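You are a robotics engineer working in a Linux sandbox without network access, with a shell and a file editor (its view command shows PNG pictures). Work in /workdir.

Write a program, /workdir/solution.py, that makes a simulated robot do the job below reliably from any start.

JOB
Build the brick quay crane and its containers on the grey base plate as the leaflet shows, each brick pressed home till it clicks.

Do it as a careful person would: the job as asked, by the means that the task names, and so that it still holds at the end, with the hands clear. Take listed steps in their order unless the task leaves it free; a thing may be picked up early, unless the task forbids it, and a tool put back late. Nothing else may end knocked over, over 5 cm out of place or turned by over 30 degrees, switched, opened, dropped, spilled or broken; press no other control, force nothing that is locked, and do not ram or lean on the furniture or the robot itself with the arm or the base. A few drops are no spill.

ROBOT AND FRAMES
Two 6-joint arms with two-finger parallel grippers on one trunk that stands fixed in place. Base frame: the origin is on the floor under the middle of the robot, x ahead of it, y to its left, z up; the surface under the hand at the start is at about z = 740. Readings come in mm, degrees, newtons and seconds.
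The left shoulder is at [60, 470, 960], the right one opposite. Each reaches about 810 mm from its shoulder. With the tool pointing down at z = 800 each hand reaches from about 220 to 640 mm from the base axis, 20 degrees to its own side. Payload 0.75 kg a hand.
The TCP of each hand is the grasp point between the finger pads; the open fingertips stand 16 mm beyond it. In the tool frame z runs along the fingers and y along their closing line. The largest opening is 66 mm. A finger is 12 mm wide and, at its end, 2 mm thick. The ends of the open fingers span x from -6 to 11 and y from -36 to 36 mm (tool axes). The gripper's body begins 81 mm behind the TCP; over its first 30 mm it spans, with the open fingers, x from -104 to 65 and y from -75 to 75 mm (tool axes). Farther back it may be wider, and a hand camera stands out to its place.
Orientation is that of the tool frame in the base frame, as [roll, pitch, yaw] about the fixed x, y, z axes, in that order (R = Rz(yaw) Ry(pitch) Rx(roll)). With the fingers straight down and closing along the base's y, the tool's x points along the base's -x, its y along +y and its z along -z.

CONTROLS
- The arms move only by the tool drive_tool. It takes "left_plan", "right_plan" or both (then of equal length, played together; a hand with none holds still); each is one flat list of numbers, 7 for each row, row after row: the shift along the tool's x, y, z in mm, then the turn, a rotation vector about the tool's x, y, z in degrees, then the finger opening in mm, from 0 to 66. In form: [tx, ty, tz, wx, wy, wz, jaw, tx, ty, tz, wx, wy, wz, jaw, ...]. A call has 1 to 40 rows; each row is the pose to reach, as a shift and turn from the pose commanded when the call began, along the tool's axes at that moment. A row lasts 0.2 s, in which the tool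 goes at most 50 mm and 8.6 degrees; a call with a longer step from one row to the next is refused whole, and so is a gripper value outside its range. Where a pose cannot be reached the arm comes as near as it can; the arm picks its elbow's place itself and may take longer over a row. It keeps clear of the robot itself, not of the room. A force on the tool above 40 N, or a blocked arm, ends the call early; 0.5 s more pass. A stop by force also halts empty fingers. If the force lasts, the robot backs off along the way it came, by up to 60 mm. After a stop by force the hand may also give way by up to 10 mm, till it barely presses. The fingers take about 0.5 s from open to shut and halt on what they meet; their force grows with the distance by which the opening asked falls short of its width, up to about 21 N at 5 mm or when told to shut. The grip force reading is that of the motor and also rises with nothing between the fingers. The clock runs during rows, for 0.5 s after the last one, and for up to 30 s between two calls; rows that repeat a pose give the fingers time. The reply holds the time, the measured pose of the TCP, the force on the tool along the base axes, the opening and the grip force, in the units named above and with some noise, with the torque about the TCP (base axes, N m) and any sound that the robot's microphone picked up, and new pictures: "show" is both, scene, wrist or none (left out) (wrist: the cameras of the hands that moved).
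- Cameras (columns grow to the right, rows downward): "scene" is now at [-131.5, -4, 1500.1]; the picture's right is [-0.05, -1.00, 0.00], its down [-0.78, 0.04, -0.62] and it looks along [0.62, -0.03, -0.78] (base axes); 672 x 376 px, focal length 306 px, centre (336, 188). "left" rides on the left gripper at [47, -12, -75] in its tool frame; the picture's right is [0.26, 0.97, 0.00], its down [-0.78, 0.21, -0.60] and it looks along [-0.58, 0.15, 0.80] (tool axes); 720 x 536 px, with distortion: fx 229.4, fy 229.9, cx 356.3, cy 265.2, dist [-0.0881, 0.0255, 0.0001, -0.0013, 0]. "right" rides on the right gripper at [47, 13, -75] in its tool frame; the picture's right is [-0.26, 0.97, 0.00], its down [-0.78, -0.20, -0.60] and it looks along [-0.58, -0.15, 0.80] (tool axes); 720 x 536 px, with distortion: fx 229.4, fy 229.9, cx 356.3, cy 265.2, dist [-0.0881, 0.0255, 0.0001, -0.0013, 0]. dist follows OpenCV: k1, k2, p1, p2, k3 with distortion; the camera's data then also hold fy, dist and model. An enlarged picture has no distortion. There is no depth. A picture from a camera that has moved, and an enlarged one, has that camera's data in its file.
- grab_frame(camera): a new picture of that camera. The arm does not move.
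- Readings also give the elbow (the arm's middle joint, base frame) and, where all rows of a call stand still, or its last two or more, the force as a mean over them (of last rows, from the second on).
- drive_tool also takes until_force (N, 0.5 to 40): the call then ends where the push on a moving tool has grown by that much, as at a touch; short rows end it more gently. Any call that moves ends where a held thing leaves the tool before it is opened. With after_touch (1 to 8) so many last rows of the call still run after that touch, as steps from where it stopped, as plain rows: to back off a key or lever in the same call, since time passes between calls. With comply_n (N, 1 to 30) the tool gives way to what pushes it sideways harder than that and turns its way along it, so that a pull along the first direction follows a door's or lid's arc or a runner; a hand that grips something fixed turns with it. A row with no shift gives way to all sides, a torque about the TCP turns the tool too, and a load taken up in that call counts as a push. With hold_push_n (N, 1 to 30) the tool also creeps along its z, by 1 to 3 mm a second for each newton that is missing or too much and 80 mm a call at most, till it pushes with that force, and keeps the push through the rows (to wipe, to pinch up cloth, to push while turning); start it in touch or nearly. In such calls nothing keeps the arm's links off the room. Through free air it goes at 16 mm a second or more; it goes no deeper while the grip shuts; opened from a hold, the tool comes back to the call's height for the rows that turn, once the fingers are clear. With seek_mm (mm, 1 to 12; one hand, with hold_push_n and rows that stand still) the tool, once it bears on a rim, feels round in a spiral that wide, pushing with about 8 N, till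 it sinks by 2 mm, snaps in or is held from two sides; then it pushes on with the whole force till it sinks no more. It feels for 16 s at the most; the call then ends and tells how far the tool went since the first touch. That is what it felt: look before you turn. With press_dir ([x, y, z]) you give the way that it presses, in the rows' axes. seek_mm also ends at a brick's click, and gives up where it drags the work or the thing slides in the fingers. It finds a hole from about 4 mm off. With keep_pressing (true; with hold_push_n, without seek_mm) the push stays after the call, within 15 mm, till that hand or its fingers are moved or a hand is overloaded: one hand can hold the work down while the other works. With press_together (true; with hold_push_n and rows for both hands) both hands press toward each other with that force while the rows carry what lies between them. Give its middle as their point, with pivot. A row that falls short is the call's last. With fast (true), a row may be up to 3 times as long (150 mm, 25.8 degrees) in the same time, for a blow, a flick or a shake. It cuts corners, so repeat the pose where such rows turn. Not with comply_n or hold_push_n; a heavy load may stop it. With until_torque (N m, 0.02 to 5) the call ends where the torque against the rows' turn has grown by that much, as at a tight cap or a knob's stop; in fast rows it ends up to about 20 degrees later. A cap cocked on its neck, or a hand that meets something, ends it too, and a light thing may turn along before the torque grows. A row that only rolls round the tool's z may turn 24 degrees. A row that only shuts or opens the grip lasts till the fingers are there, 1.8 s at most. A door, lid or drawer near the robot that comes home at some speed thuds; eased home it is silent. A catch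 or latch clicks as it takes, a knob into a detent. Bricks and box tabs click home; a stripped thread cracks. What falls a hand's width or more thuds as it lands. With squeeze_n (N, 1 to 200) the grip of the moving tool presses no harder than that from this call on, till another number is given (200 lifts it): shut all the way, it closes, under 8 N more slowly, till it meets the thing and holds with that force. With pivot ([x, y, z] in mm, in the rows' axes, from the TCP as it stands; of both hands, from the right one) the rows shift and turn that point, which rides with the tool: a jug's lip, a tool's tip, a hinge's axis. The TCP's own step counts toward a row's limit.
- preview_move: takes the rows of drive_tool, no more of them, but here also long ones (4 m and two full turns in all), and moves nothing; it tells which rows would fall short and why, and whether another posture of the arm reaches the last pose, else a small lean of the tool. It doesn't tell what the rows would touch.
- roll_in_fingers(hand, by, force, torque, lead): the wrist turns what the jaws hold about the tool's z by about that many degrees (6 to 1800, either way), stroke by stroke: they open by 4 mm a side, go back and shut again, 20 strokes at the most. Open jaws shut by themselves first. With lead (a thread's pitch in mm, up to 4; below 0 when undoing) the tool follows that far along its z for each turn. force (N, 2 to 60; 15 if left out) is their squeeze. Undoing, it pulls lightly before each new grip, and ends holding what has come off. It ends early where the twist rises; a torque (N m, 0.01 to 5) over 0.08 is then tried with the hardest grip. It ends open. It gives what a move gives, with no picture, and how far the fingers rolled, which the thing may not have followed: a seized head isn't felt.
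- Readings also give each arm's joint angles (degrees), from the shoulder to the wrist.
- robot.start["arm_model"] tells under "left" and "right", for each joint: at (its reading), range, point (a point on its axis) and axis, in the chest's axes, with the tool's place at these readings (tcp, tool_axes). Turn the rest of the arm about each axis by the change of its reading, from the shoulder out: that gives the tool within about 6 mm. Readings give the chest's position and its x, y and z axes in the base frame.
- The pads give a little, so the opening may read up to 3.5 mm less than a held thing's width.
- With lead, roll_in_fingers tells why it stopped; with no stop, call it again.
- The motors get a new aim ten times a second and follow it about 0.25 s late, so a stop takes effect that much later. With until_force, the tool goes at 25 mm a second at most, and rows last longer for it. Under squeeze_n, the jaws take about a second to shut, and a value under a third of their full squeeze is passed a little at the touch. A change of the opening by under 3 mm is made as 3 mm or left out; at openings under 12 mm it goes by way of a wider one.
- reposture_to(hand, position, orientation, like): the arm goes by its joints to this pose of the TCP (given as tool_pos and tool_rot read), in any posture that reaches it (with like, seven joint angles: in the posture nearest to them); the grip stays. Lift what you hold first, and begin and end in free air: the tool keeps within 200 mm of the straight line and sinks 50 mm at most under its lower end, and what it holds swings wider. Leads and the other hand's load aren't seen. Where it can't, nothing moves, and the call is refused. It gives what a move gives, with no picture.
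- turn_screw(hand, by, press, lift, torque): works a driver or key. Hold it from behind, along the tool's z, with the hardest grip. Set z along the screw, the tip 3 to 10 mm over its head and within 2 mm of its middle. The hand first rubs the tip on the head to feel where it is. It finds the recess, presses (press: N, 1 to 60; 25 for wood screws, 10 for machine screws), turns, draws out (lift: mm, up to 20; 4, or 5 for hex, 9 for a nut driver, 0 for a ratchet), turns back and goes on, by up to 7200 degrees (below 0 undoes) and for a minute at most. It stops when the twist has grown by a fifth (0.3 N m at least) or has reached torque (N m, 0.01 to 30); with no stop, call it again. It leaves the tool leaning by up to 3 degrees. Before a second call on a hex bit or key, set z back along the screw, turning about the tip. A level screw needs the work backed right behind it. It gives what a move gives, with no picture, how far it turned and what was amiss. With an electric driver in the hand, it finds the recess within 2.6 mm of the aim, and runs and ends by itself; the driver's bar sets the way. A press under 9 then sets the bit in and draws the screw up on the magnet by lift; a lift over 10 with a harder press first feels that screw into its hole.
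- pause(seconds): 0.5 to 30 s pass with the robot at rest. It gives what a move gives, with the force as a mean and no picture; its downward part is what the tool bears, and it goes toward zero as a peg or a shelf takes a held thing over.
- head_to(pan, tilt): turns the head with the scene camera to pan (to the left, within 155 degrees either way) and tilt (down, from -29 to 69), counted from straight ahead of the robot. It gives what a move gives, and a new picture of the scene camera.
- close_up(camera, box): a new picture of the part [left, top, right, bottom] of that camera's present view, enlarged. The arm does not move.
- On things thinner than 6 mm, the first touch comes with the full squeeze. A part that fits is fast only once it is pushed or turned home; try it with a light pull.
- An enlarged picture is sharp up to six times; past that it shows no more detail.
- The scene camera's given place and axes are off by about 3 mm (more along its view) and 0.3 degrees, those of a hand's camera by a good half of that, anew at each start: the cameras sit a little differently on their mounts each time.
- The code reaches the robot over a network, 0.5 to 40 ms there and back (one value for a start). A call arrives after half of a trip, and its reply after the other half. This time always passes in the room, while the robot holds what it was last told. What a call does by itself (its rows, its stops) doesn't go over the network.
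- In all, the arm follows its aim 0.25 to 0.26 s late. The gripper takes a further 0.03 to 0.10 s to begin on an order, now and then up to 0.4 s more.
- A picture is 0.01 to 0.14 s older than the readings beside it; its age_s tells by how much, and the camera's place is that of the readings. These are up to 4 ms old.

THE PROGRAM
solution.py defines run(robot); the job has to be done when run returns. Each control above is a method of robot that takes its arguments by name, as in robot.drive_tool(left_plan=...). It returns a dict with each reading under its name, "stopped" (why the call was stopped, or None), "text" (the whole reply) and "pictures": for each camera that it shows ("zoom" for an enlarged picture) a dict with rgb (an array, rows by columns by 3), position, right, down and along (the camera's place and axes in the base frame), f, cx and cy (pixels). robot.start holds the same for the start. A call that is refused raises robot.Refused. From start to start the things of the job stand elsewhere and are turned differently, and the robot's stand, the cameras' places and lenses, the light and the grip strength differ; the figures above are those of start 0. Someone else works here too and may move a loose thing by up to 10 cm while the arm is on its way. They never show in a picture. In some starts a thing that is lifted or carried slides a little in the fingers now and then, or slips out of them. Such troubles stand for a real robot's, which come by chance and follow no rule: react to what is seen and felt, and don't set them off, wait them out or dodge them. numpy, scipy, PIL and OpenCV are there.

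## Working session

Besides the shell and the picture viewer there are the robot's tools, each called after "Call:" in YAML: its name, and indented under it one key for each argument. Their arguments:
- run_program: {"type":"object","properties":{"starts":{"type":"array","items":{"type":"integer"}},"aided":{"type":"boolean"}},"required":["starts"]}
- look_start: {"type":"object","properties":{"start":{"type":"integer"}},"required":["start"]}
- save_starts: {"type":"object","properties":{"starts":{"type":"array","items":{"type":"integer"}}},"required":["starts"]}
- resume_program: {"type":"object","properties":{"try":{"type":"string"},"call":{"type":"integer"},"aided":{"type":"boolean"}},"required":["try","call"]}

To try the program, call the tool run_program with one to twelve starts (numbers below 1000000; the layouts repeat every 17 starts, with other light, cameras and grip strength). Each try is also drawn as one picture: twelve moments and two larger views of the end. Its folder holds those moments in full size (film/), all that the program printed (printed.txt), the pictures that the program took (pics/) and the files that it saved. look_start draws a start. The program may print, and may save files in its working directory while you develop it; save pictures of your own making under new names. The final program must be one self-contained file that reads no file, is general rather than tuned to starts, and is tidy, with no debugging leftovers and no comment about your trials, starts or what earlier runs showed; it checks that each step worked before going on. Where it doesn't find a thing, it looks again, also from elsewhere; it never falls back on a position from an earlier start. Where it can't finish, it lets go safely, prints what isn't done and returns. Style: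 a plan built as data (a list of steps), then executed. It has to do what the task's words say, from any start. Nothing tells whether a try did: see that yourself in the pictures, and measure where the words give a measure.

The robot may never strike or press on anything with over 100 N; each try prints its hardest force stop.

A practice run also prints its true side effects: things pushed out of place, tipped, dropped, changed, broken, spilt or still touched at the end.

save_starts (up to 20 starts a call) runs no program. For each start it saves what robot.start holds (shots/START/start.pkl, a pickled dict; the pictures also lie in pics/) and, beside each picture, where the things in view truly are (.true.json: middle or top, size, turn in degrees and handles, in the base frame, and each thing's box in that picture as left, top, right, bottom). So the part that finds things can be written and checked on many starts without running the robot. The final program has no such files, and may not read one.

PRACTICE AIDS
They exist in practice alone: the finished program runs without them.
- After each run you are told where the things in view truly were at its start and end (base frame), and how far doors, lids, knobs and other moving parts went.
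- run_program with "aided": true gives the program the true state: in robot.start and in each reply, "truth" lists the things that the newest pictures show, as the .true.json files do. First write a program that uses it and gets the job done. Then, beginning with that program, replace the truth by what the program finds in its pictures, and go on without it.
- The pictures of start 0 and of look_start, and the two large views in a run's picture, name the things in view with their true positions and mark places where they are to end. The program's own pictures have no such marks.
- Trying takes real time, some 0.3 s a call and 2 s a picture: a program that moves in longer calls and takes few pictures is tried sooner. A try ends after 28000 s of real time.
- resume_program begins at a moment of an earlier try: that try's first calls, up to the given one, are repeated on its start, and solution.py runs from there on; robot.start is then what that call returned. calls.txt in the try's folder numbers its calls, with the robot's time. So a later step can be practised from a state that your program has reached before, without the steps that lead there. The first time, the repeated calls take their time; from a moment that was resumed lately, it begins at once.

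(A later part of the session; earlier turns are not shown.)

```bash
cd /workdir && cat src/00_head.py src/10_geometry.py src/20_fit.py
```

```text
"""Builds the brick quay crane of the leaflet on the grey base plate.

The head camera finds the base plate and the loose parts.  Either hand builds; a part that it cannot take well is
first moved to a better place on the table.  The hand's camera measures the held part against the studs below it,
by fitting edge models to enlarged pictures, so the arm's own errors drop out.  A part counts as built when it has
clicked.  Units are mm, degrees and newtons; a pose is a 4 x 4 matrix.
"""
from collections import namedtuple
from contextlib import suppress
from functools import cached_property, lru_cache
from itertools import combinations, product

import cv2
import numpy as np
from scipy.optimize import linear_sum_assignment
from scipy.spatial import ConvexHull
from scipy.spatial.transform import Rotation

# ---------------------------------------------------------------------------------------------- the plan

PITCH, BRICK, PLATE = 16.0, 19.2, 6.4
PLAY = 0.25                                     # a body is this much smaller than its cells, on each side
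STUD_HEIGHT, STUD_RADIUS, BORE_RADIUS = 4.0, 4.62, 2.85
SLOPE_LIP = 3.4

Kind = namedtuple("Kind", "colour form length width height")
KINDS = {
    "base plate": Kind("grey", "box", 12, 6, PLATE),
    "red 2x4": Kind("red", "box", 4, 2, BRICK),
    "blue 2x4": Kind("blue", "box", 4, 2, BRICK),
    "green 2x4": Kind("green", "box", 4, 2, BRICK),
    "white 2x3": Kind("white", "box", 3, 2, BRICK),
    "black 2x2": Kind("black", "box", 2, 2, BRICK),
    "yellow 2x2": Kind("yellow", "box", 2, 2, BRICK),
    "blue 2x2": Kind("blue", "box", 2, 2, BRICK),
    "red 2x2": Kind("red", "box", 2, 2, BRICK),
    "clear 2x2": Kind("clear", "box", 2, 2, BRICK),
    "yellow beam": Kind("yellow", "box", 10, 2, PLATE),
    "white roof": Kind("white", "box", 2, 2, PLATE),
    "blue slope": Kind("blue", "slope", 2, 2, BRICK),
    "black drum": Kind("black", "round", 2, 2, BRICK),
    "black bollard": Kind("black", "round", 1, 1, BRICK),
    "orange lamp": Kind("orange", "round", 1, 1, BRICK),
}

# Columns count from the left and rows from the front of the leaflet's view from above; both name a part's
# first stud.  The level is the height of its foot over the base plate's face.
Step = namedtuple("Step", "panel kind column row level")
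BEAM_TOP = 3 * BRICK + PLATE
PLAN = [
    Step(2, "red 2x4", 1, 0, 0),
    Step(2, "blue 2x4", 7, 0, 0),
    Step(2, "black bollard", 11, 4, 0),
    Step(3, "black 2x2", 1, 4, 0),
    Step(3, "black 2x2", 7, 4, 0),
    Step(4, "green 2x4", 2, 0, BRICK),
    Step(4, "white 2x3", 7, 0, BRICK),
    Step(5, "yellow 2x2", 1, 4, BRICK),
    Step(5, "yellow 2x2", 7, 4, BRICK),
    Step(6, "yellow 2x2", 1, 4, 2 * BRICK),
    Step(6, "yellow 2x2", 7, 4, 2 * BRICK),
    Step(7, "yellow beam", 1, 4, 3 * BRICK),
    Step(8, "blue 2x2", 1, 4, BEAM_TOP),
    Step(8, "red 2x2", 4, 4, BEAM_TOP),
    Step(8, "clear 2x2", 7, 4, BEAM_TOP),
    Step(9, "white roof", 7, 4, BEAM_TOP + BRICK),
    Step(9, "blue slope", 1, 4, BEAM_TOP + BRICK),
    Step(10, "black drum", 4, 4, BEAM_TOP + BRICK),
    Step(10, "orange lamp", 7, 4, BEAM_TOP + BRICK + PLATE),
]


# ---------------------------------------------------------------------------------------------- poses

def pose(position=(0, 0, 0), rotation=np.eye(3)):
    matrix = np.eye(4)
    matrix[:3, :3], matrix[:3, 3] = rotation, position
    return matrix


def turn(x=0.0, y=0.0, z=0.0):
    """The rotation matrix of a rotation vector."""
    return Rotation.from_rotvec([x, y, z], degrees=True).as_matrix()


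def rotvec(matrix):
    return Rotation.from_matrix(matrix[:3, :3]).as_rotvec(degrees=True)


def inverse(matrix):
    rotation = matrix[:3, :3].T
    return pose(-rotation @ matrix[:3, 3], rotation)


def apply(matrix, points):
    return np.asarray(points, float) @ matrix[:3, :3].T + matrix[:3, 3]


def raised(matrix, height):
    return pose([0, 0, height]) @ matrix


def offset_of(matrix):
    """A pose as six numbers: its shift and its rotation vector."""
    return np.r_[matrix[:3, 3], rotvec(matrix)]


def offset(x=0.0, y=0.0, z=0.0, rx=0.0, ry=0.0, rz=0.0):
    return pose([x, y, z], turn(rx, ry, rz))


def yaw_of(matrix):
    return np.degrees(np.arctan2(matrix[1, 0], matrix[0, 0]))


def tilt_of(matrix):
    return np.degrees(np.arccos(np.clip(matrix[2, 2], -1, 1)))


def norm(vectors):
    return np.linalg.norm(vectors, axis=-1)


def ring(count):
    """Level unit vectors, evenly round."""
    angles = np.arange(count) * 2 * np.pi / count
    return np.c_[np.cos(angles), np.sin(angles), np.zeros(count)]


# ---------------------------------------------------------------------------------------------- shapes

UP = np.array([0.0, 0.0, 1.0])


class Shape:
    """A rigid body made of convex blocks and upright cylinders, with points along its edges.

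    A row of `edges` holds a point, the edge's direction there and, on a stud's rim, the normal of the wall.
    """

    def __init__(self):
        self.blocks, self.cylinders, self.barrels, self.hulls = [], [], [], []
        self.edges = np.zeros((0, 9))

    def add_edge(self, points, directions, walls=(0, 0, 0)):
        columns = np.broadcast_arrays(points, directions, walls)
        self.edges = np.vstack([self.edges, np.hstack(columns)])

    def add_block(self, corners):
        corners = np.array(corners, float)
        faces = np.unique(ConvexHull(corners).equations.round(6), axis=0)
        self.blocks.append(faces)
        self.hulls.append(corners)
        on_face = np.abs(corners @ faces[:, :3].T + faces[:, 3]) < 1e-3
        for i, j in combinations(range(len(corners)), 2):
            if (on_face[i] & on_face[j]).sum() == 2:
                span = corners[j] - corners[i]
                shares = np.linspace(0, 1, int(norm(span) / 1.6) + 2)[1:-1, None]
                self.add_edge(corners[i] + shares * span, span / norm(span))

    def add_barrel(self, foot, radius, height):
        self.cylinders.append([*foot, radius, height])
        self.barrels.append((foot, radius, height))
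        out = ring(int(radius * 5))
        self.hulls.append(np.vstack([foot + radius * out, foot + radius * out + height * UP]))
        for level in (0, height):
            self.add_edge(foot + radius * out + level * UP, np.cross(UP, out))

    def add_stud(self, foot):
        self.cylinders.append([*foot, STUD_RADIUS, STUD_HEIGHT])
        for radius, count, side in ((STUD_RADIUS, 16, 1), (BORE_RADIUS, 12, -1)):
            out = ring(count)
            self.add_edge(foot + radius * out + STUD_HEIGHT * UP, np.cross(UP, out), side * out)

    def add_part(self, name, foot):
        kind = KINDS[name]
        x, y = half_size(name) - PLAY
        if kind.form == "round":
            self.add_barrel(foot, x, kind.height)
        else:
            section = [(-x, 0), (x, 0), (x, kind.height)]
            section += [(0, kind.height), (-x, SLOPE_LIP)] if kind.form == "slope" else [(-x, kind.height)]
            self.add_block([foot + (along, across, up) for along, up in section for across in (-y, y)])
        for column, row in product(range(kind.form == "slope", kind.length), range(kind.width)):
            self.add_stud(foot + np.r_[(np.array([column, row]) + 0.5) * PITCH - half_size(name), kind.height])

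    def edges_from(self, eye):
        """The edges, together with the outlines that round bodies show to this eye."""
        rows = [self.edges]
        for foot, radius, height in self.barrels:
            towards = (eye - foot) * (1, 1, 0)
            angle = np.degrees(np.arccos(min(1.0, radius / norm(towards))))
            for side, level in product((-1, 1), np.arange(1, height - 0.5, 1.2)):
                point = foot + turn(z=side * angle) @ towards * radius / norm(towards) + level * UP
                rows.append([np.r_[point, UP, 0, 0, 0]])
        return np.vstack(rows)

    def hides(self, eye, points, margin=-0.02):
        """Which of the points the body, grown by the margin, hides from the eye."""
        rays = points - eye
        hidden = np.zeros(len(points), bool)
        for faces in self.blocks:
            rate = rays @ faces[:, :3].T + 1e-12
            crossing = (margin - faces[:, :3] @ eye - faces[:, 3]) / rate
            enters, leaves = np.where(rate < 0, crossing, 0).max(1), np.where(rate > 0, crossing, 1).min(1)
            hidden |= enters < leaves
        if self.cylinders:
            x, y, z, radius, height = np.array(self.cylinders, np.float32).T
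            offset, flat = np.array([x - eye[0], y - eye[1]], np.float32), rays[:, :2].astype(np.float32)
            square = (flat ** 2).sum(1, keepdims=True) + 1e-6
            nearest = flat @ offset / square
            spread = nearest ** 2 - ((offset ** 2).sum(0) - (radius + margin) ** 2) / square
            ray, hit = np.nonzero(spread > 0)
            nearest, spread = nearest[ray, hit], np.sqrt(spread[ray, hit])
            levels = (np.array([z[hit] - margin, z[hit] + height[hit] + margin]) - eye[2]) / (rays[ray, 2] + 1e-9)
            enters, leaves = np.maximum(nearest - spread, levels.min(0)), np.minimum(nearest + spread, levels.max(0))
            hidden[ray[enters < np.minimum(leaves, 1)]] = True
        return hidden


def half_size(name):
    return np.array([KINDS[name].length, KINDS[name].width]) * PITCH / 2


def symmetry(name):
    """The least turn about the upright that leaves a part looking the same; any will do for a round single stud."""
    kind = KINDS[name]
    return 360 if kind.form == "slope" else 180 if kind.length > kind.width else 90 if kind.length > 1 else 15


def seat_of(step):
    """Where the middle of a step's foot belongs, in the frame of the base plate's foot."""
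    corner = np.array([step.column, step.row]) * PITCH - half_size("base plate")
    return np.r_[corner + half_size(step.kind), PLATE + step.level]


def cells_of(step):
    kind = KINDS[step.kind]
    return set(product(range(step.column, step.column + kind.length), range(step.row, step.row + kind.width)))


def studs_under(step):
    """The studs that hold a step's part, in the frame of its foot."""
    below = [cells_of(other) for other in PLAN if abs(other.level + KINDS[other.kind].height - step.level) < 0.1]
    cells = np.array(sorted(cells_of(step) & set().union(*below) if below else cells_of(step)))
    return np.c_[(cells - (step.column, step.row) + 0.5) * PITCH - half_size(step.kind), np.zeros(len(cells))]


@lru_cache(maxsize=None)
def shape_of(name, built=()):
    """A part with its foot at the origin; the base plate comes with the steps that are built on it."""
    shape = Shape()
    shape.add_part(name, np.zeros(3))
    for step in built:
        shape.add_part(step.kind, seat_of(step))
    return shape


# Cuts through a finger, in the tool frame: z, least x, greatest x, thickness.
FINGER_CUTS = ((16, -1.9, 8.25, 1.5), (-14, -4.25, 12.8, 19.45), (-31, -14, 16, 29), (-52, -25, 30, 27),
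               (-70, -22, 25, 25))
PAD_X, TIP_Z = 3.1, 16.0
TIP = np.array([PAD_X, 0.0, TIP_Z])
BODY_POINTS = np.array([
    *product((-22, 18), np.linspace(-76, 76, 7), (-72, -96)),               # the fingers' rail
    *product((-38, 0, 30), (-30, 0, 30), (-92, -145, -200)),                # the motor and the wrist
    *product((-110, -85, -60), (-26, 0, 26), (-93, -133)),                  # the bracket
    *product((38, 68), (-28, 0, 28), (-67, -92)),                           # the camera
])


@lru_cache(maxsize=None)
def finger_shape(gap, cuts=FINGER_CUTS):
    """The two fingers in the tool frame."""
    shape = Shape()
    for side, pair in product((-1, 1), zip(cuts, cuts[1:])):
        shape.add_block([(x, side * (gap / 2 + y), z) for z, *xs, thick in pair for x in xs for y in (0, thick)])
    shape.edges = shape.edges[shape.edges[:, 2] > cuts[-1][0] + 1]
    return shape


@lru_cache(maxsize=None)
def hand_points(gap, margin):
    """Points on the fingers and the gripper's body, grown sideways by the margin."""
    points = []
    for z in (16, 11, 5, -2, -14, -31, -52):
        low, high, thick = (np.interp(z, *np.array(FINGER_CUTS)[::-1, [0, k]].T) for k in (1, 2, 3))
        points += [(x, side * (gap / 2 + y), z) for x in (low - margin, PAD_X, high + margin)
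                   for side in (-1, 1) for y in (0, thick + margin)]
    return np.vstack([points, BODY_POINTS + 1.5 * margin * np.sign(BODY_POINTS) * (1, 1, 0)])


# ---------------------------------------------------------------------------------------------- edge fitting

TONES = np.array([[0.3, 0.59, 0.11], [0.4, -0.335, -0.065], [-0.135, -0.265, 0.4]])     # brightness and two tints
FOUND = 0.42                                    # a fit's least score for a thing that is there


class Picture:
    """An undistorted picture and the pose that its camera was read at."""

    def __init__(self, data):
        self.f, self.centre = data["f"], np.array([data["cx"], data["cy"]])
        self.pose = pose(data["position"], np.array([data["right"], data["down"], data["along"]]).T)
        self.rgb = np.ascontiguousarray(data["rgb"], np.uint8)
        if data.get("dist") is not None:
            lens = np.array([[self.f, 0, data["cx"]], [0, data["fy"], data["cy"]], [0, 0, 1]])
            plain = np.array([[self.f, 0, data["cx"]], [0, self.f, data["cy"]], [0, 0, 1]])
            self.rgb = cv2.undistort(self.rgb, lens, np.array(data["dist"], float), None, plain)
        self.size = np.array(self.rgb.shape[1::-1])
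        self.tone = cv2.transform(cv2.GaussianBlur(self.rgb.astype(np.float32), (0, 0), 0.7), TONES)
        self.level = cv2.GaussianBlur(self.tone[..., 0], (0, 0), 4) + 25

    def project(self, points):
        """Pixels of points that are given in the camera's frame."""
        return points[..., :2] / np.maximum(points[..., 2:], 1.0) * self.f + self.centre

    def shows(self, pixels, border=3):
        return ((pixels >= border) & (pixels <= self.size - 1 - border)).all(-1)

    @cached_property
    def edge_maps(self):
        """For eight directions, at half size: how surely an edge runs across that direction near each pixel."""
        across, down = (cv2.Sobel(self.tone, -1, *order) / (8 * self.level[..., None]) for order in ((1, 0), (0, 1)))
        xx, xy, yy = (across ** 2).sum(2), (across * down).sum(2), (down ** 2).sum(2)
        maps = []
        for x, y, _ in ring(16)[:8]:
            power = np.maximum((x * x - y * y) * (xx - yy) + 4 * x * y * xy, 0)
            sure = cv2.dilate((power / (xx + yy + 0.025 ** 2)).astype(np.float32) ** 2, np.ones((3, 3)))
            maps.append(cv2.GaussianBlur(sure, (0, 0), 1.0)[::2, ::2])
        return np.array(maps)


def sample(image, pixels):
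    """The image's values at a two-dimensional array of pixels."""
    return cv2.remap(image, pixels.astype(np.float32), None, cv2.INTER_LINEAR, borderMode=cv2.BORDER_REPLICATE)


def visible_edges(picture, shape, seen_at, screens=()):
    """The edge points that the picture shows.  All poses, those of the (shape, pose) screens too, are the camera's."""
    eye = inverse(seen_at)[:3, 3]
    edges = shape.edges_from(eye)
    points = apply(seen_at, edges[:, :3])
    keep = picture.shows(picture.project(points), 5) & (points[:, 2] > 10)
    for screen, at in screens:
        keep[keep] = ~screen.hides(inverse(at)[:3, 3], apply(inverse(at), points[keep]), margin=1.0)
    edges = edges[keep]
    return edges[~shape.hides(eye, edges[:, :3])]


def edge_profiles(picture, edges, seen_at, reach):
    """Each edge point's pixel and normal, and the picture's contrast along that normal, in half pixels."""
    points = apply(seen_at, edges[:, :3])
    pixels = picture.project(points)
    along = picture.project(points + 0.1 * edges[:, 3:6] @ seen_at[:3, :3].T) - pixels
    along /= norm(along)[:, None] + 1e-9
    normals = along[:, ::-1] * (-1, 1)
    offsets = np.arange(-reach - 1, reach + 1.25, 0.5)
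    line = pixels[:, None] + offsets[:, None] * normals[:, None]
    tones = sum(sample(picture.tone, line + aside * along[:, None]) for aside in (-1.2, 0, 1.2)) / 3
    change = (tones[:, 2:] - tones[:, :-2]) / sample(picture.level, pixels[:, None])[..., None]
    contrast = norm(change)
    # A stud's wall is darker than its top, so there the contrast has a sign.
    walls = edges[:, 6:] @ seen_at[:3, :3].T
    faces_us = (walls * points).sum(1) < 0
    sign = np.sign(((picture.project(points + 0.1 * walls) - pixels) * normals).sum(1))
    contrast[faces_us] = np.maximum(-sign[:, None] * change[..., 0], 0)[faces_us]
    return pixels, normals, offsets[1:-1], contrast


def edge_peaks(offsets, contrast):
    """Where each profile has its peaks, and how much each counts (0 where there is none)."""
    before, here, after = contrast[:, :-2], contrast[:, 1:-1], contrast[:, 2:]
    places = offsets[1:-1] + 0.25 * np.clip((after - before) / np.maximum(2 * here - before - after, 1e-6), -1, 1)
    return places, np.where((here >= before) & (here > after), here ** 2 / (here ** 2 + 0.025 ** 2), 0)


class Fit(namedtuple("Fit", "pose score count doubt", defaults=[None])):
    @property
    def worth(self):
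        """For choosing among fits that show more or less of a thing."""
        return (self.score - 0.3) * self.count


def fit_shape(picture, shape, guess, screens=(), widths=(4, 2.5, 1.5, 1), slack=(20, 20, 20, 10, 10, 10)):
    """Moves the shape, from a guess in the camera's frame, until its edges lie on those of the picture.

    The widths are those of the search, in pixels, round by round.  The slack tells how far the guess may be off,
    along and about the shape's own axes.  The score is the share of the visible edge that was found.
    """
    seen_at, moved, score, edges = guess, np.zeros(6), 0.0, ()
    stiffness = 1 / np.square(slack)
    for width in widths:
        edges = visible_edges(picture, shape, seen_at, screens)
        if len(edges) < 20:
            return Fit(seen_at, 0.0, len(edges))
        pixels, normals, offsets, contrast = edge_profiles(picture, edges, seen_at, np.ceil(2.2 * width))
        places, worth = edge_peaks(offsets, contrast)
        rows = np.arange(len(edges))
        for spread in width * np.array([1, 1, 0.85, 0.7, 0.6]):
            points = apply(seen_at, edges[:, :3])
            misses = places - ((picture.project(points) - pixels) * normals).sum(1)[:, None]
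            weights = worth * np.exp(-0.5 * (misses / spread) ** 2)
            best = weights.argmax(1)
            miss, weight = misses[rows, best], weights[rows, best]
            pull = np.c_[normals, -(normals * points[:, :2]).sum(1) / points[:, 2]] * picture.f / points[:, 2:]
            pull = pull @ seen_at[:3, :3]
            slopes = np.c_[pull, np.radians(np.cross(edges[:, :3], pull))]
            weighted = slopes.T * weight / (2 * spread) ** 2
            doubt = np.linalg.inv(weighted @ slopes + np.diag(stiffness))
            step = doubt @ (weighted @ miss - stiffness * moved)
            seen_at, moved, score = seen_at @ pose(step[:3], turn(*step[3:])), moved + step, weight.mean()
    return Fit(seen_at, score, len(edges), doubt)


def edge_template(picture, shape, guess, screens):
    """A few hundred of the visible edge points, in the camera's frame, and the edge map that each belongs to."""
    edges = visible_edges(picture, shape, guess, screens)
    edges = edges[::len(edges) // 400 * 2 + 1]
    points = apply(guess, edges[:, :3])
    along = picture.project(points + 0.1 * edges[:, 3:6] @ guess[:3, :3].T) - picture.project(points)
    return points, np.round(np.arctan2(along[:, 0], -along[:, 1]) * 8 / np.pi).astype(int) % 8


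def best_peaks(scores, keep):
    peaks = np.argwhere(scores == cv2.dilate(scores, np.ones((7, 7))))
    return peaks[np.argsort(-scores[tuple(peaks.T)])[:keep]]


def search_far(picture, shape, guesses, reach, keep):
    """Slides each guess over the picture by up to `reach` pixels; gives the best places as fits."""
    half = int(reach / 2) + 1
    maps = np.pad(picture.edge_maps, ((0, 0), (half, half + 1), (half, half + 1)))
    windows = np.lib.stride_tricks.sliding_window_view(maps, (2 * half + 1,) * 2, axis=(1, 2))
    found = []
    for guess in guesses:
        points, directions = edge_template(picture, shape, guess, ())
        if len(points) >= 20:
            columns, rows = np.round(picture.project(points) / 2).astype(int).T
            scores = windows[directions, rows, columns].mean(0)
            for peak in best_peaks(scores, keep):
                shift = (peak[::-1] - half) * 2 * np.median(points[:, 2]) / picture.f
                found.append(Fit(pose([*shift, 0]) @ guess, scores[tuple(peak)], len(points)))
    return sorted(found, key=lambda fit: -fit.score)[:keep]


def search_near(picture, shape, guesses, reach, screens, keep, axes=(0, 1)):
    """Slides each guess along two of its own axes by up to `reach` mm, in true perspective."""
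    step = max(2.5 * guesses[0][2, 3] / picture.f, reach / 25)
    steps = np.arange(-(reach // step), reach // step + 1) * step
    shifts = np.float32(np.stack(np.meshgrid(steps, steps), -1) @ np.eye(3)[list(axes)])
    maps, found = np.pad(picture.edge_maps, ((0, 0), (1, 1), (1, 1)), constant_values=0.25), []
    for guess in guesses:
        points, directions = edge_template(picture, shape, guess, screens)
        if len(points) >= 20:
            pixels = picture.project(np.float32(points) + np.float32(shifts @ guess[:3, :3].T)[:, :, None])
            cells = np.clip(np.int32(pixels / 2 + 1.5), 0, np.array(maps.shape[:0:-1]) - 1)
            scores = maps[directions, cells[..., 1], cells[..., 0]].mean(-1)
            for peak in map(tuple, best_peaks(scores, keep)):
                found.append(Fit(guess @ pose(shifts[peak]), scores[peak], len(points)))
    return sorted(found, key=lambda fit: -fit.score)[:keep]
```

```bash
cd /workdir && cat src/30_survey.py src/40_arm.py
```

```text
# ---------------------------------------------------------------------------------------------- finding the parts

TABLE = 740.0
SURVEY_FOCUS = 1300.0

# Colours are told by how they differ from the table's: the logarithms of green, red / green and blue / green.
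COLOURS = {
    "table": (0, 0, 0), "shade": (-0.5, 0.05, -0.02), "grey": (-0.2, 0.1, -0.06), "white": (0.2, 0.13, -0.12),
    "black": (-1.25, 0.07, -0.04), "clear": (-1.13, 0, 0.28), "blue": (-0.75, -0.27, 0.5),
    "green": (-0.4, -0.7, -0.6), "red": (-1.1, 1.2, -0.12), "orange": (-0.65, 0.85, -0.75), "yellow": (-0.25, 0.44, -1.1),
}
FAMILIES = [("grey", "white"), ("black", "clear", "blue"), ("green",), ("red", "orange", "yellow")]


def stitch(wide, tiles):
    """One large picture from close-ups of a wide one, each brought to the wide one's exposure."""
    size = (wide.size * (2.92, 1.95)).astype(int)
    rgb = np.zeros((size[1], size[0], 3), np.uint8)

    def laid_out(picture, image):
        scale = SURVEY_FOCUS / picture.f
        return cv2.warpAffine(image, np.c_[np.eye(2) * scale, size / 2 - scale * picture.centre], tuple(size))

    reference = laid_out(wide, wide.rgb)
    for tile in tiles:
        inside = laid_out(tile, np.full(tile.rgb.shape[:2], 255, np.uint8)) == 255
        values = laid_out(tile, tile.rgb)[inside]
        gain = np.median((reference[inside][::20] + 1.0) / (values[::20] + 1.0), axis=0)
        rgb[inside] = np.clip(values * gain, 0, 255)
    right, down, along, position = wide.pose[:3].T
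    return Picture(dict(rgb=rgb, f=SURVEY_FOCUS, cx=size[0] / 2, cy=size[1] / 2,
                        right=right, down=down, along=along, position=position))


def disc(radius):
    return cv2.getStructuringElement(cv2.MORPH_ELLIPSE, (2 * radius + 1,) * 2)


def largest_patch(mask):
    _, patches, sizes, _ = cv2.connectedComponentsWithStats(np.uint8(mask), connectivity=4)
    return patches == 1 + sizes[1:, cv2.CC_STAT_AREA].argmax()


def colour_distance(shades, colour):
    return norm((shades - np.float32(COLOURS[colour])) * np.float32((0.5, 1, 1)))


def on_level(camera, directions, height):
    """Where rays of a camera, given in its own frame, meet a level plane."""
    directions = directions @ camera[:3, :3].T
    return camera[:3, 3] + directions * (height - camera[2, 3]) / directions[..., 2:]


def standing(matrix, height=TABLE):
    """The nearest pose that is upright at this height."""
    return offset(*matrix[:2, 3], height, rz=yaw_of(matrix))


def looks_as_large(name, area, leeway):
    length, width = 2 * half_size(name)
    return 0.5 / leeway < area / (0.8 * length * width + 0.35 * (length + width) * KINDS[name].height) < 2 * leeway


Part = namedtuple("Part", "name pose")


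class Survey:
    """The head's view of the table: where it is bare, and what lies on it."""

    def __init__(self, picture):
        self.picture = picture
        smooth = cv2.GaussianBlur(picture.tone, (0, 0), 1.0)
        change = np.hypot(*(norm(cv2.Sobel(smooth, -1, *order)) for order in ((1, 0), (0, 1)))) / (8 * picture.level)
        self.bare = largest_patch(cv2.dilate(change, np.ones((5, 5))) < 0.022)
        self.top = cv2.fillConvexPoly(np.uint8(self.bare), cv2.convexHull(cv2.findNonZero(np.uint8(self.bare))), 1) > 0
        self.open = self.top & ~self.bare       # what lies on the table and is not yet accounted for
        logs = np.log(cv2.GaussianBlur(np.float32(picture.rgb), (0, 0), 1.5) + 10)
        logs = cv2.transform(logs, np.array([[0, 1, 0], [1, -1, 0], [0, -1, 1.0]]))
        weights = np.float32(self.bare[::8, ::8])
        table = cv2.GaussianBlur(logs[::8, ::8] * weights[..., None], (0, 0), 12)
        table /= cv2.GaussianBlur(weights, (0, 0), 12)[..., None] + 1e-9
        self.shades = logs - cv2.resize(table, tuple(picture.size))
        self.colours = np.argmin([colour_distance(self.shades, colour) for colour in COLOURS], axis=0)
        self.colours[self.bare] = 0
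        self.table = self.coloured(["table", "shade"]) & (cv2.distanceTransform(np.uint8(~self.bare), cv2.DIST_L2, 3) < 50)
        self.solid = cv2.morphologyEx(np.uint8((change > 0.045) | ~self.table), cv2.MORPH_CLOSE, disc(7))
        soft = cv2.dilate(change, disc(4)) < 0.06
        self.deep_shade = largest_patch(soft & self.coloured(["table", "shade", "grey", "black"]))
        self.by_table = cv2.dilate(cv2.erode(np.uint8(self.table), disc(2)), disc(11))

    def pixels_of(self, points):
        return self.picture.project(apply(inverse(self.picture.pose), points))

    def surroundings(self, corners, margin=12):
        """The pixels in and round a convex body's outline, as an index, and how far outside it each one lies."""
        pixels = self.pixels_of(corners)
        low, high = np.clip(np.int32([pixels.min(0) - margin, pixels.max(0) + margin]), 0, self.picture.size - 1)
        rows, columns = np.mgrid[low[1]:high[1] + 1, low[0]:high[0] + 1].reshape(2, -1)
        sides = ConvexHull(pixels).equations
        return (rows, columns), (np.c_[columns, rows] @ sides[:, :2].T + sides[:, 2]).max(1)

    def set_aside(self, shape, at):
        """Leaves a thing that was found out of all further searches."""
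        for hull in shape.hulls:
            pixels, outside = self.surroundings(apply(at, np.vstack([hull, hull + STUD_HEIGHT * UP])))
            self.open[pixels] &= outside > 3

    def coloured(self, colours):
        return np.isin(self.colours, [list(COLOURS).index(colour) for colour in colours])

    def lumps(self, radius):
        """Things of any colour, parted at necks that are narrower than a disc of this radius."""
        return cv2.morphologyEx(self.solid * self.open, cv2.MORPH_OPEN, disc(radius)) > 0

    def patches(self, masks):
        """The masks' patches by the table: the ray through each one's middle, and its area in square mm."""
        found = []
        for mask in masks:
            mask = cv2.morphologyEx(cv2.medianBlur(np.uint8(mask & self.open), 7), cv2.MORPH_OPEN, disc(5))
            for border in cv2.findContours(mask, cv2.RETR_LIST, cv2.CHAIN_APPROX_NONE)[0]:
                moments = cv2.moments(border)
                if moments["m00"] > 100 and self.by_table[border[:, 0, 1], border[:, 0, 0]].mean() > 0.6:
                    middle = np.array([moments["m10"], moments["m01"]]) / moments["m00"]
                    ray = np.r_[(middle - self.picture.centre) / self.picture.f, 1]
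                    depth = norm(on_level(self.picture.pose, ray, TABLE) - self.picture.pose[:3, 3]) / norm(ray)
                    area = moments["m00"] * (depth / self.picture.f) ** 2
                    if all(norm(ray - other) * depth > 5 or abs(area / size - 1) > 0.4 for other, size in found):
                        found.append((ray, area))
        return found

    def fit(self, shape, guesses, reach, keep):
        """The best fit of an upright shape on the table near these poses."""
        camera, fits = self.picture.pose, [Fit(guesses[0], 0.0, 0)]
        for found in search_far(self.picture, shape, inverse(camera) @ np.array(guesses), reach, keep):
            at = pose(on_level(camera, found.pose[:3, 3], TABLE), (camera @ found.pose)[:3, :3])
            fit = fit_shape(self.picture, shape, inverse(camera) @ at, (), (2, 1.2, 1), (20, 20, 0.3, 0.3, 0.3, 10))
            fits.append(fit._replace(pose=standing(camera @ fit.pose)))
        return max(fits, key=lambda fit: fit.score)

    def match(self, name, ray, leeway, built=()):
        kind = KINDS[name]
        foot = on_level(self.picture.pose, ray, TABLE + kind.height / 2) - kind.height / 2 * UP
        guesses = [pose(foot, turn(z=yaw)) for yaw in np.arange(0, 360 if built else symmetry(name), 18 / kind.length)]
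        return self.fit(shape_of(name, built), guesses, (6 + 5 * kind.length) * leeway ** 0.5, 2 + kind.length // 2)

    def likeness(self, name, fit):
        """A fit's score, less what speaks against it in the colours within and round its outline."""
        corners = apply(fit.pose, shape_of(name).hulls[0])
        if not self.picture.shows(self.pixels_of(corners)).all():
            return 0.0
        pixels, outside = self.surroundings(corners)
        colour = KINDS[name].colour
        shade = np.median(self.shades[pixels][outside < -1], axis=0)
        excess = colour_distance(shade, colour) - min(colour_distance(shade, kind.colour) for kind in KINDS.values() if kind.colour != 'grey')
        around = self.colours[pixels][(outside > 5) & (outside < 10)]
        spill, clutter = np.mean(around == list(COLOURS).index(colour)), np.mean(around > 1)
        return fit.score - excess - spill / 2 - max(0.0, clutter - 0.4) - self.bare[pixels][outside < -1].mean()

    def find_plate(self, built):
        """The base plate with these steps built on it."""
        patches = self.patches([self.coloured(FAMILIES[0]), self.lumps(30)])
        leeway = 2 if built else 1
        fits = [self.match("base plate", ray, leeway, built) for ray, area in patches if looks_as_large("base plate", area, leeway)]
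        best = max(fits, key=lambda fit: fit.worth, default=None)
        if best is None or best.score < FOUND:
            return None
        self.set_aside(shape_of("base plate", built), best.pose)
        return best.pose

    def find_parts(self, names, leeway=1):
        """Those of the named parts that are seen standing on the table; a second, wider search follows the first."""
        sites = []
        for ray, area in self.patches([*map(self.coloured, FAMILIES), self.lumps(9), self.lumps(17)]):
            fits, site = {}, {}
            for name in set(names):
                if looks_as_large(name, area, leeway):
                    body = KINDS[name][1:]
                    fit = fits[body] = fits.get(body) or self.match(name, ray, leeway)
                    site[name] = fit._replace(score=self.likeness(name, fit))
            if site:
                sites.append(site)
        places, distinct = [], []
        for site in sorted(sites, key=lambda site: -max(fit.score for fit in site.values())):
            place = max(site.values(), key=lambda fit: fit.score).pose[:3, 3]
            if all(norm(place - other) > 20 for other in places):
                places.append(place)
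                distinct.append(site)
        scores = np.array([[site[name].score if name in site else -1 for site in distinct] + [0.3] * len(names)
                           for name in names])
        chosen = linear_sum_assignment(scores, maximize=True)[1]
        found = [Part(name, distinct[k][name].pose) for name, k in zip(names, chosen) if k < len(distinct)]
        for part in found:
            self.set_aside(shape_of(part.name), part.pose)
        missing = [name for name, k in zip(names, chosen) if k >= len(distinct)]
        return found + (self.find_parts(missing, 4) if missing and leeway == 1 else [])

    def hidden_parts(self, names, found, known):
        """Parts that were known before and are not found now, where something else than the table shows."""
        hidden = []
        for part in known:
            alike = [other for other in found + hidden if other.name == part.name]
            pixels, outside = self.surroundings(apply(part.pose, shape_of(part.name).hulls[0]))
            if (len(alike) < names.count(part.name) and all(norm((other.pose - part.pose)[:3, 3]) > 25 for other in alike)
                    and np.sum(self.table[pixels][outside < 0]) <= 0.6 * np.sum(outside < 0)):
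                hidden.append(part)
                self.set_aside(shape_of(part.name), part.pose)
        return hidden

    def ground(self):
        """A map of all else that stands on the table.  One view tells no heights, so things count as steep hills."""
        x, y = np.mgrid[:MAP_SIZE[0], :MAP_SIZE[1]] * CELL + MAP_CORNER[:, None, None]
        pixels = np.float32(self.pixels_of(np.dstack([x, y, np.full_like(x, TABLE)])))
        free = cv2.morphologyEx(np.uint8(self.top & (self.table | self.deep_shade | ~self.open)), cv2.MORPH_CLOSE, disc(4))
        free = largest_patch(cv2.morphologyEx(free, cv2.MORPH_OPEN, disc(6)))
        before = ~np.maximum.accumulate(free[::-1], axis=0)[::-1] & free.any(0)      # below the table's front edge
        tall = ~np.maximum.accumulate(free, axis=0)                                   # no table shows behind it
        free, before, tall = (cv2.remap(np.uint8(mask), pixels, None, cv2.INTER_NEAREST) for mask in (free, before, tall))
        taken = np.uint8((free + before == 0) & (x > x[free > 0].min()))
        inward = CELL * cv2.distanceTransform(taken, cv2.DIST_L2, 5)
        rims = 65 * cv2.dilate(np.float32((inward > 25) & (tall == 0)), disc(int(28 / CELL)))
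        ramps = 2.1 * CELL * np.cumsum(np.maximum.accumulate(cv2.dilate(tall, disc(2)), axis=0), axis=0)
        heights = np.max([np.minimum(2.1 * inward, 200), rims, np.minimum(ramps, 280)], axis=0)
        return Ground(np.float32(heights), free > 0)


CELL, MAP_CORNER, MAP_SIZE = 2.0, np.array([100.0, -850.0]), (450, 850)


class Ground:
    """Heights over the table, cell by cell, and the cells where the table is known to be."""

    def __init__(self, heights, table):
        self.heights, self.table = heights, table

    @staticmethod
    def cells(points):
        cells = np.clip(np.int32((points[..., :2] - MAP_CORNER) / CELL + 0.5), 0, np.array(MAP_SIZE) - 1)
        return cells[..., 0], cells[..., 1]

    def with_parts(self, parts):
        heights = self.heights.copy()
        for part in sorted(parts, key=lambda part: part.pose[2, 3]):
            corners = apply(part.pose, shape_of(part.name).hulls[0])
            outline = cv2.convexHull(np.int32(np.c_[self.cells(corners)[::-1]]))
            cv2.fillConvexPoly(heights, outline, corners[:, 2].max() + STUD_HEIGHT - TABLE)
        return Ground(heights, self.table)

    def grown(self, margin):
        heights = cv2.dilate(self.heights, disc(int(margin / CELL)))
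        return Ground(heights + np.float32(margin), self.table)

    def depth(self, points):
        """How deep each set of points lies in what stands on the table."""
        heights = self.heights[self.cells(points)]
        return norm(np.clip(TABLE + heights - points[..., 2], 0, 40) * (heights > 0))

    @cached_property
    def room(self):
        """The distance from each cell to the nearest that is not bare table."""
        return CELL * cv2.distanceTransform(np.uint8(self.table & (self.heights == 0)), cv2.DIST_L2, 5)


# ---------------------------------------------------------------------------------------------- the arms

class Trouble(Exception):
    """A step went otherwise than planned."""


class Stopped(Trouble):
    """The robot ended a move by itself."""


class Rig:
    """The robot, its newest readings and the number of clicks that it has heard."""

    def __init__(self, robot):
        self.robot, self.readings, self.clicks = robot, robot.start, 0

    def call(self, control, **arguments):
        try:
            reply = getattr(self.robot, control)(**arguments)
        except self.robot.Refused as refusal:
            raise Trouble(f"{control} was refused: {refusal}") from refusal
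        if "right_tool_pos" in reply:
            self.readings = reply
        self.clicks += str(reply.get("heard")).count("click")
        return reply

    def close_up(self, camera, box):
        return Picture(self.call("close_up", camera=camera, box=[int(round(v)) for v in box])["pictures"]["zoom"])

    def head_picture(self, pan, tilt):
        wide = Picture(self.call("head_to", pan=pan, tilt=tilt)["pictures"]["scene"])
        tile = wide.size * wide.f / SURVEY_FOCUS
        centres = [wide.centre + 0.97 * tile * shift for shift in product((-1, 0, 1), (-0.5, 0.5))]
        return stitch(wide, [self.close_up("scene", np.r_[at - tile / 2, at + tile / 2]) for at in centres])


DOWN = np.diag([-1.0, 1.0, -1.0, 1.0])          # the tool with its fingers down
UPPER_ARM_OFFSET = 11.2                         # the upper arm leans this much more than its joint reads
TRUNK_FRONT, TRUNK_TOP = 222.0, 835.0           # the robot keeps a gripper's body out of this corner
ROW_TURN = 7.5
DESCENT, WRIST_WAY = 25.0, (2, -2, 2)           # a descent's length, and how far the wrist's joints turn in it
STIFFNESS = np.array([4.9, 4.9, 4.9, 2.0, 2.0, 2.0])        # N m for each degree that a joint trails its command


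class Arm:
    """One arm.  Its joints are swing, shoulder, elbow, forearm roll, wrist pitch and wrist roll."""

    def __init__(self, rig, side):
        self.rig, self.side = rig, side
        start = rig.robot.start
        model = start["arm_model"][side]
        points = np.array(list(model["point"]) + [model["tcp"]]) + start["chest position"]
        self.shoulder = points[1]
        self.lengths = norm(np.diff(points[1::2], axis=0))
        self.ranges = np.delete(np.array(model["range"], float), 2, axis=0)
        self.ranges[1:3] += [[UPPER_ARM_OFFSET], [-UPPER_ARM_OFFSET]]
        self.ranges[[2, 4], 0] = 10             # keeps the elbow and the wrist from being straight
        self.errors = np.zeros(9)               # what the joints' readings and the shoulder's place are off by
        self.trail = np.zeros(6)                # how much more than foreseen the joints trail after a descent
        self.exact = None                       # the tool's pose as a picture gives it, until the arm moves again
        self.goal = None                        # where a descent that has just ended was to lead
        self.aim, self.jaw, self.anchored = self.read_pose(), self.gap, False

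    def read(self, name):
        return np.array(self.rig.readings[f"{self.side}_{name}"], float)

    def read_pose(self):
        if self.exact is not None:
            return self.exact
        return pose(self.read("tool_pos"), Rotation.from_euler("xyz", self.read("tool_rot"), degrees=True).as_matrix())

    @property
    def gap(self):
        return float(np.clip(self.read("finger_gap"), 0, 66))

    @property
    def joints(self):
        return self.solve(self.read_pose())

    @property
    def pose(self):
        return self.true_tool(self.joints, self.errors)

    def solve(self, tools):
        """The joints that give these poses to an arm without errors."""
        upper, fore, hand = self.lengths
        x, y, z = np.moveaxis(tools[..., :3, 3] - hand * tools[..., :3, 2] - self.shoulder, -1, 0)
        elbow = np.arccos(np.clip((x * x + y * y + z * z - upper ** 2 - fore ** 2) / (2 * upper * fore), -1, 1))
        lean = np.arctan2(np.hypot(x, y), z) - np.arctan2(fore * np.sin(elbow), upper + fore * np.cos(elbow))
        swing = np.arctan2(y, x)
        forearm = Rotation.from_euler("ZY", np.stack([swing, lean + elbow], -1).reshape(-1, 2)).inv().as_matrix()
        wrist = np.moveaxis(forearm.reshape(tools[..., :3, :3].shape) @ tools[..., :3, :3], (-2, -1), (0, 1))
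        return np.degrees(np.stack([swing, lean, elbow, np.arctan2(wrist[1, 2], wrist[0, 2]),
                                    np.arccos(np.clip(wrist[2, 2], -1, 1)), np.arctan2(wrist[2, 1], -wrist[2, 0])], -1))

    def tool(self, joints):
        upper = Rotation.from_euler("ZY", joints[:2], degrees=True).as_matrix()
        fore = upper @ turn(y=joints[2])
        hand = fore @ Rotation.from_euler("ZYZ", joints[3:], degrees=True).as_matrix()
        return pose(self.shoulder + self.lengths @ [upper[:, 2], fore[:, 2], hand[:, 2]], hand)

    def true_tool(self, joints, errors):
        return pose(errors[6:]) @ self.tool(joints + errors[:6])

    def joints_for(self, tools):
        return self.solve(pose(-self.errors[6:]) @ tools) - self.errors[:6]

    def spare(self, tools):
        """How many degrees these poses leave to the joint that is nearest its limit."""
        return (np.ptp(self.ranges, axis=1) / 2 - np.abs(self.joints_for(tools) - self.ranges.mean(1))).min(-1)

    def drawn_in(self, tool, reach=597.0):
        """The pose, shifted level toward the shoulder as far as it takes to be within reach."""
        wrist = apply(tool, (0, 0, -self.lengths[2])) - self.shoulder - self.errors[6:]
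        excess = max(0.0, norm(wrist[:2]) - np.sqrt(reach ** 2 - wrist[2] ** 2))
        return pose(-excess * wrist * (1, 1, 0) / norm(wrist[:2])) @ tool

    def line(self, first, last, count):
        """Poses along a straight line, turning the way that the wrist can."""
        places = np.linspace(first[:3, 3], last[:3, 3], count + 1)[1:]
        postures = np.linspace(self.joints_for(first), self.joints_for(last), count + 1)[1:]
        return [self.drawn_in(pose(place, self.true_tool(joints, self.errors)[:3, :3]), 602.0)
                for place, joints in zip(places, postures)]

    def jacobian(self, joints, point):
        """How a point that rides on the tool moves, in mm for each degree of each joint."""
        here = apply(self.tool(joints), point)
        return np.array([apply(self.tool(joints + step), point) - here for step in 0.01 * np.eye(6)]).T / 0.01

    def sag(self, joints):
        reach = norm((self.tool(joints)[:3, 3] - self.shoulder)[:2])
        return np.array([0, 0.16 + 0.0021 * reach, 0.3, 0, 0, 0])

    @property
    def command(self):
        if not self.anchored:
            self.anchor()
        return self.solve(self.aim)

    def play(self, commands):
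        """Plays joint commands, one in each row."""
        self.exact = self.goal = None
        for first in range(0, len(commands), 20):
            aims = np.array([self.tool(command) for command in commands[first:first + 20]])
            rows = [np.r_[offset_of(shift), self.jaw] for shift in inverse(self.aim) @ aims]
            reply = self.rig.call("drive_tool", **{f"{self.side}_plan": np.ravel(rows).tolist()})
            self.aim = aims[-1]
            self.anchored &= "out of reach" not in reply["text"]
            if reply["stopped"]:
                self.aim, self.anchored = self.read_pose(), False
                raise Stopped(f"the {self.side} arm was {reply['stopped']}")

    def anchor(self):
        """Rows count from the robot's own last command, which is not known at the start and after a stop."""
        self.aim = self.read_pose()
        for lift in (0, 8, 20):
            aim = raised(self.tool(self.joints - self.sag(self.joints)), lift)
            angles = Rotation.from_matrix(aim[:3, :3]).as_euler("xyz", degrees=True)
            with suppress(Trouble):
                self.rig.call("reposture_to", hand=self.side, position=aim[:3, 3].tolist(),
                              orientation=angles.tolist(), like=self.read("joint angles").tolist())
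                self.aim, self.anchored, self.exact = aim, True, None
                return

    def steps_through(self, commands, pace):
        """Rows from the present command through these ones, at most `pace` mm apart."""
        rows = [self.command]
        for command in commands:
            step = offset_of(inverse(self.tool(rows[-1])) @ self.tool(command))
            count = int(max(norm(step[:3]) / pace, norm(step[3:]) / ROW_TURN, np.abs(command - rows[-1]).max() / 12)) + 1
            rows += list(np.linspace(rows[-1], command, count + 1)[1:])
        return rows[1:]

    def move(self, *tools, pace=40.0):
        """Takes the tool through these poses, to within a few mm."""
        if self.spare(np.array(tools)).min() < 0:
            raise Trouble(f"the {self.side} arm cannot reach that far")
        rows = self.steps_through([joints - self.sag(joints) for joints in self.joints_for(np.array(tools))], pace)
        self.play(rows + rows[-1:])
        if norm(self.pose[:3, 3] - tools[-1][:3, 3]) > 25:
            self.anchored = False
            raise Trouble(f"the {self.side} arm fell short")

    def rising(self, heights):
        """Commands that go straight up.  The first one takes up the shoulder's slack, so that nothing is dragged."""
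        postures = self.joints_for(np.array([self.drawn_in(raised(self.pose, up), 604.0) for up in (0, *heights)]))
        return [joints - self.sag(joints) * (1, 1.9, 1, 1, 1, 1) for joints in postures]

    def rise(self, height):
        self.play(self.steps_through(self.rising(height * np.array([0.3, 0.6, 1])), 12))

    def descend(self, goal, beyond=0.0):
        """Comes straight down to the goal, slowly and with each joint turning one way, so that friction repeats.

        To land on something there, it aims a little beyond.  What it misses by is made up for in the next descent.
        """
        if self.spare(goal) < 0:
            raise Trouble(f"the {self.side} arm cannot reach that far")
        joints = self.joints_for(raised(goal, -beyond))
        rates, sag = self.jacobian(joints, TIP), self.sag(joints)
        way = np.r_[np.linalg.solve(rates[:, :3], DESCENT * UP - rates[:, 3:] @ WRIST_WAY), WRIST_WAY]
        command = joints - sag - np.clip(way, -1, 1) * (0.17, 0.7 * sag[1], 0.45, 0.15, 0.2, 0.15) - self.trail
        lift_off = self.rising([9]) if self.pose[2, 3] < goal[2, 3] + DESCENT / 2 else []
        way_down = [command + share * way for share in np.linspace(0.9, 0, 10)]
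        self.play(self.steps_through(lift_off + [command + way], 15) + way_down)
        miss = apply(self.pose, TIP) - apply(goal, TIP)
        if self.anchored and norm(miss) < 9:
            miss[2] = 0 if beyond and miss[2] < 0.6 else miss[2] + beyond / 2
            self.trail += np.linalg.pinv(rates) @ miss * (0.45 if norm(miss) < 1.5 else 0.85)
            self.trail, self.goal = np.clip(self.trail, -0.8, 0.8), goal

    def pushing(self, joints, force, point, ways):
        """The command that pushes down with a point on the tool, while the joints turn these ways (1, 0 or -1)."""
        torques = -force * np.degrees(self.jacobian(joints, point)[2]) / 1000
        return joints - self.sag(joints) * (1 - 0.7 * ways) + torques / STIFFNESS

    def press(self, force, point):
        rows = list(np.linspace(self.command, self.pushing(self.joints, force, point, np.sign(force)), 6)[1:])
        self.play(rows + rows[-1:])

    def drag(self, shift):
        """Slides what the fingertips rest on over the table."""
        postures = self.joints_for(np.array([pose(share * shift) @ self.pose for share in np.linspace(0, 1, 14)]))
        ways = np.sign(postures[-1] - postures[0])
        self.play(self.steps_through([self.pushing(joints, 7, TIP, ways) for joints in postures], 10))
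        self.press(0, TIP)

    def press_home(self, point, forces):
        """Presses harder and harder till a click is heard, and lets up again."""
        clicks = self.rig.clicks
        with suppress(Stopped):
            for force in forces:
                if self.rig.clicks == clicks:
                    self.press(force, point)
        self.press(0, point)
        return self.rig.clicks > clicks

    def set_jaw(self, opening):
        self.jaw = float(opening)
        self.play([self.command] * 2)
```

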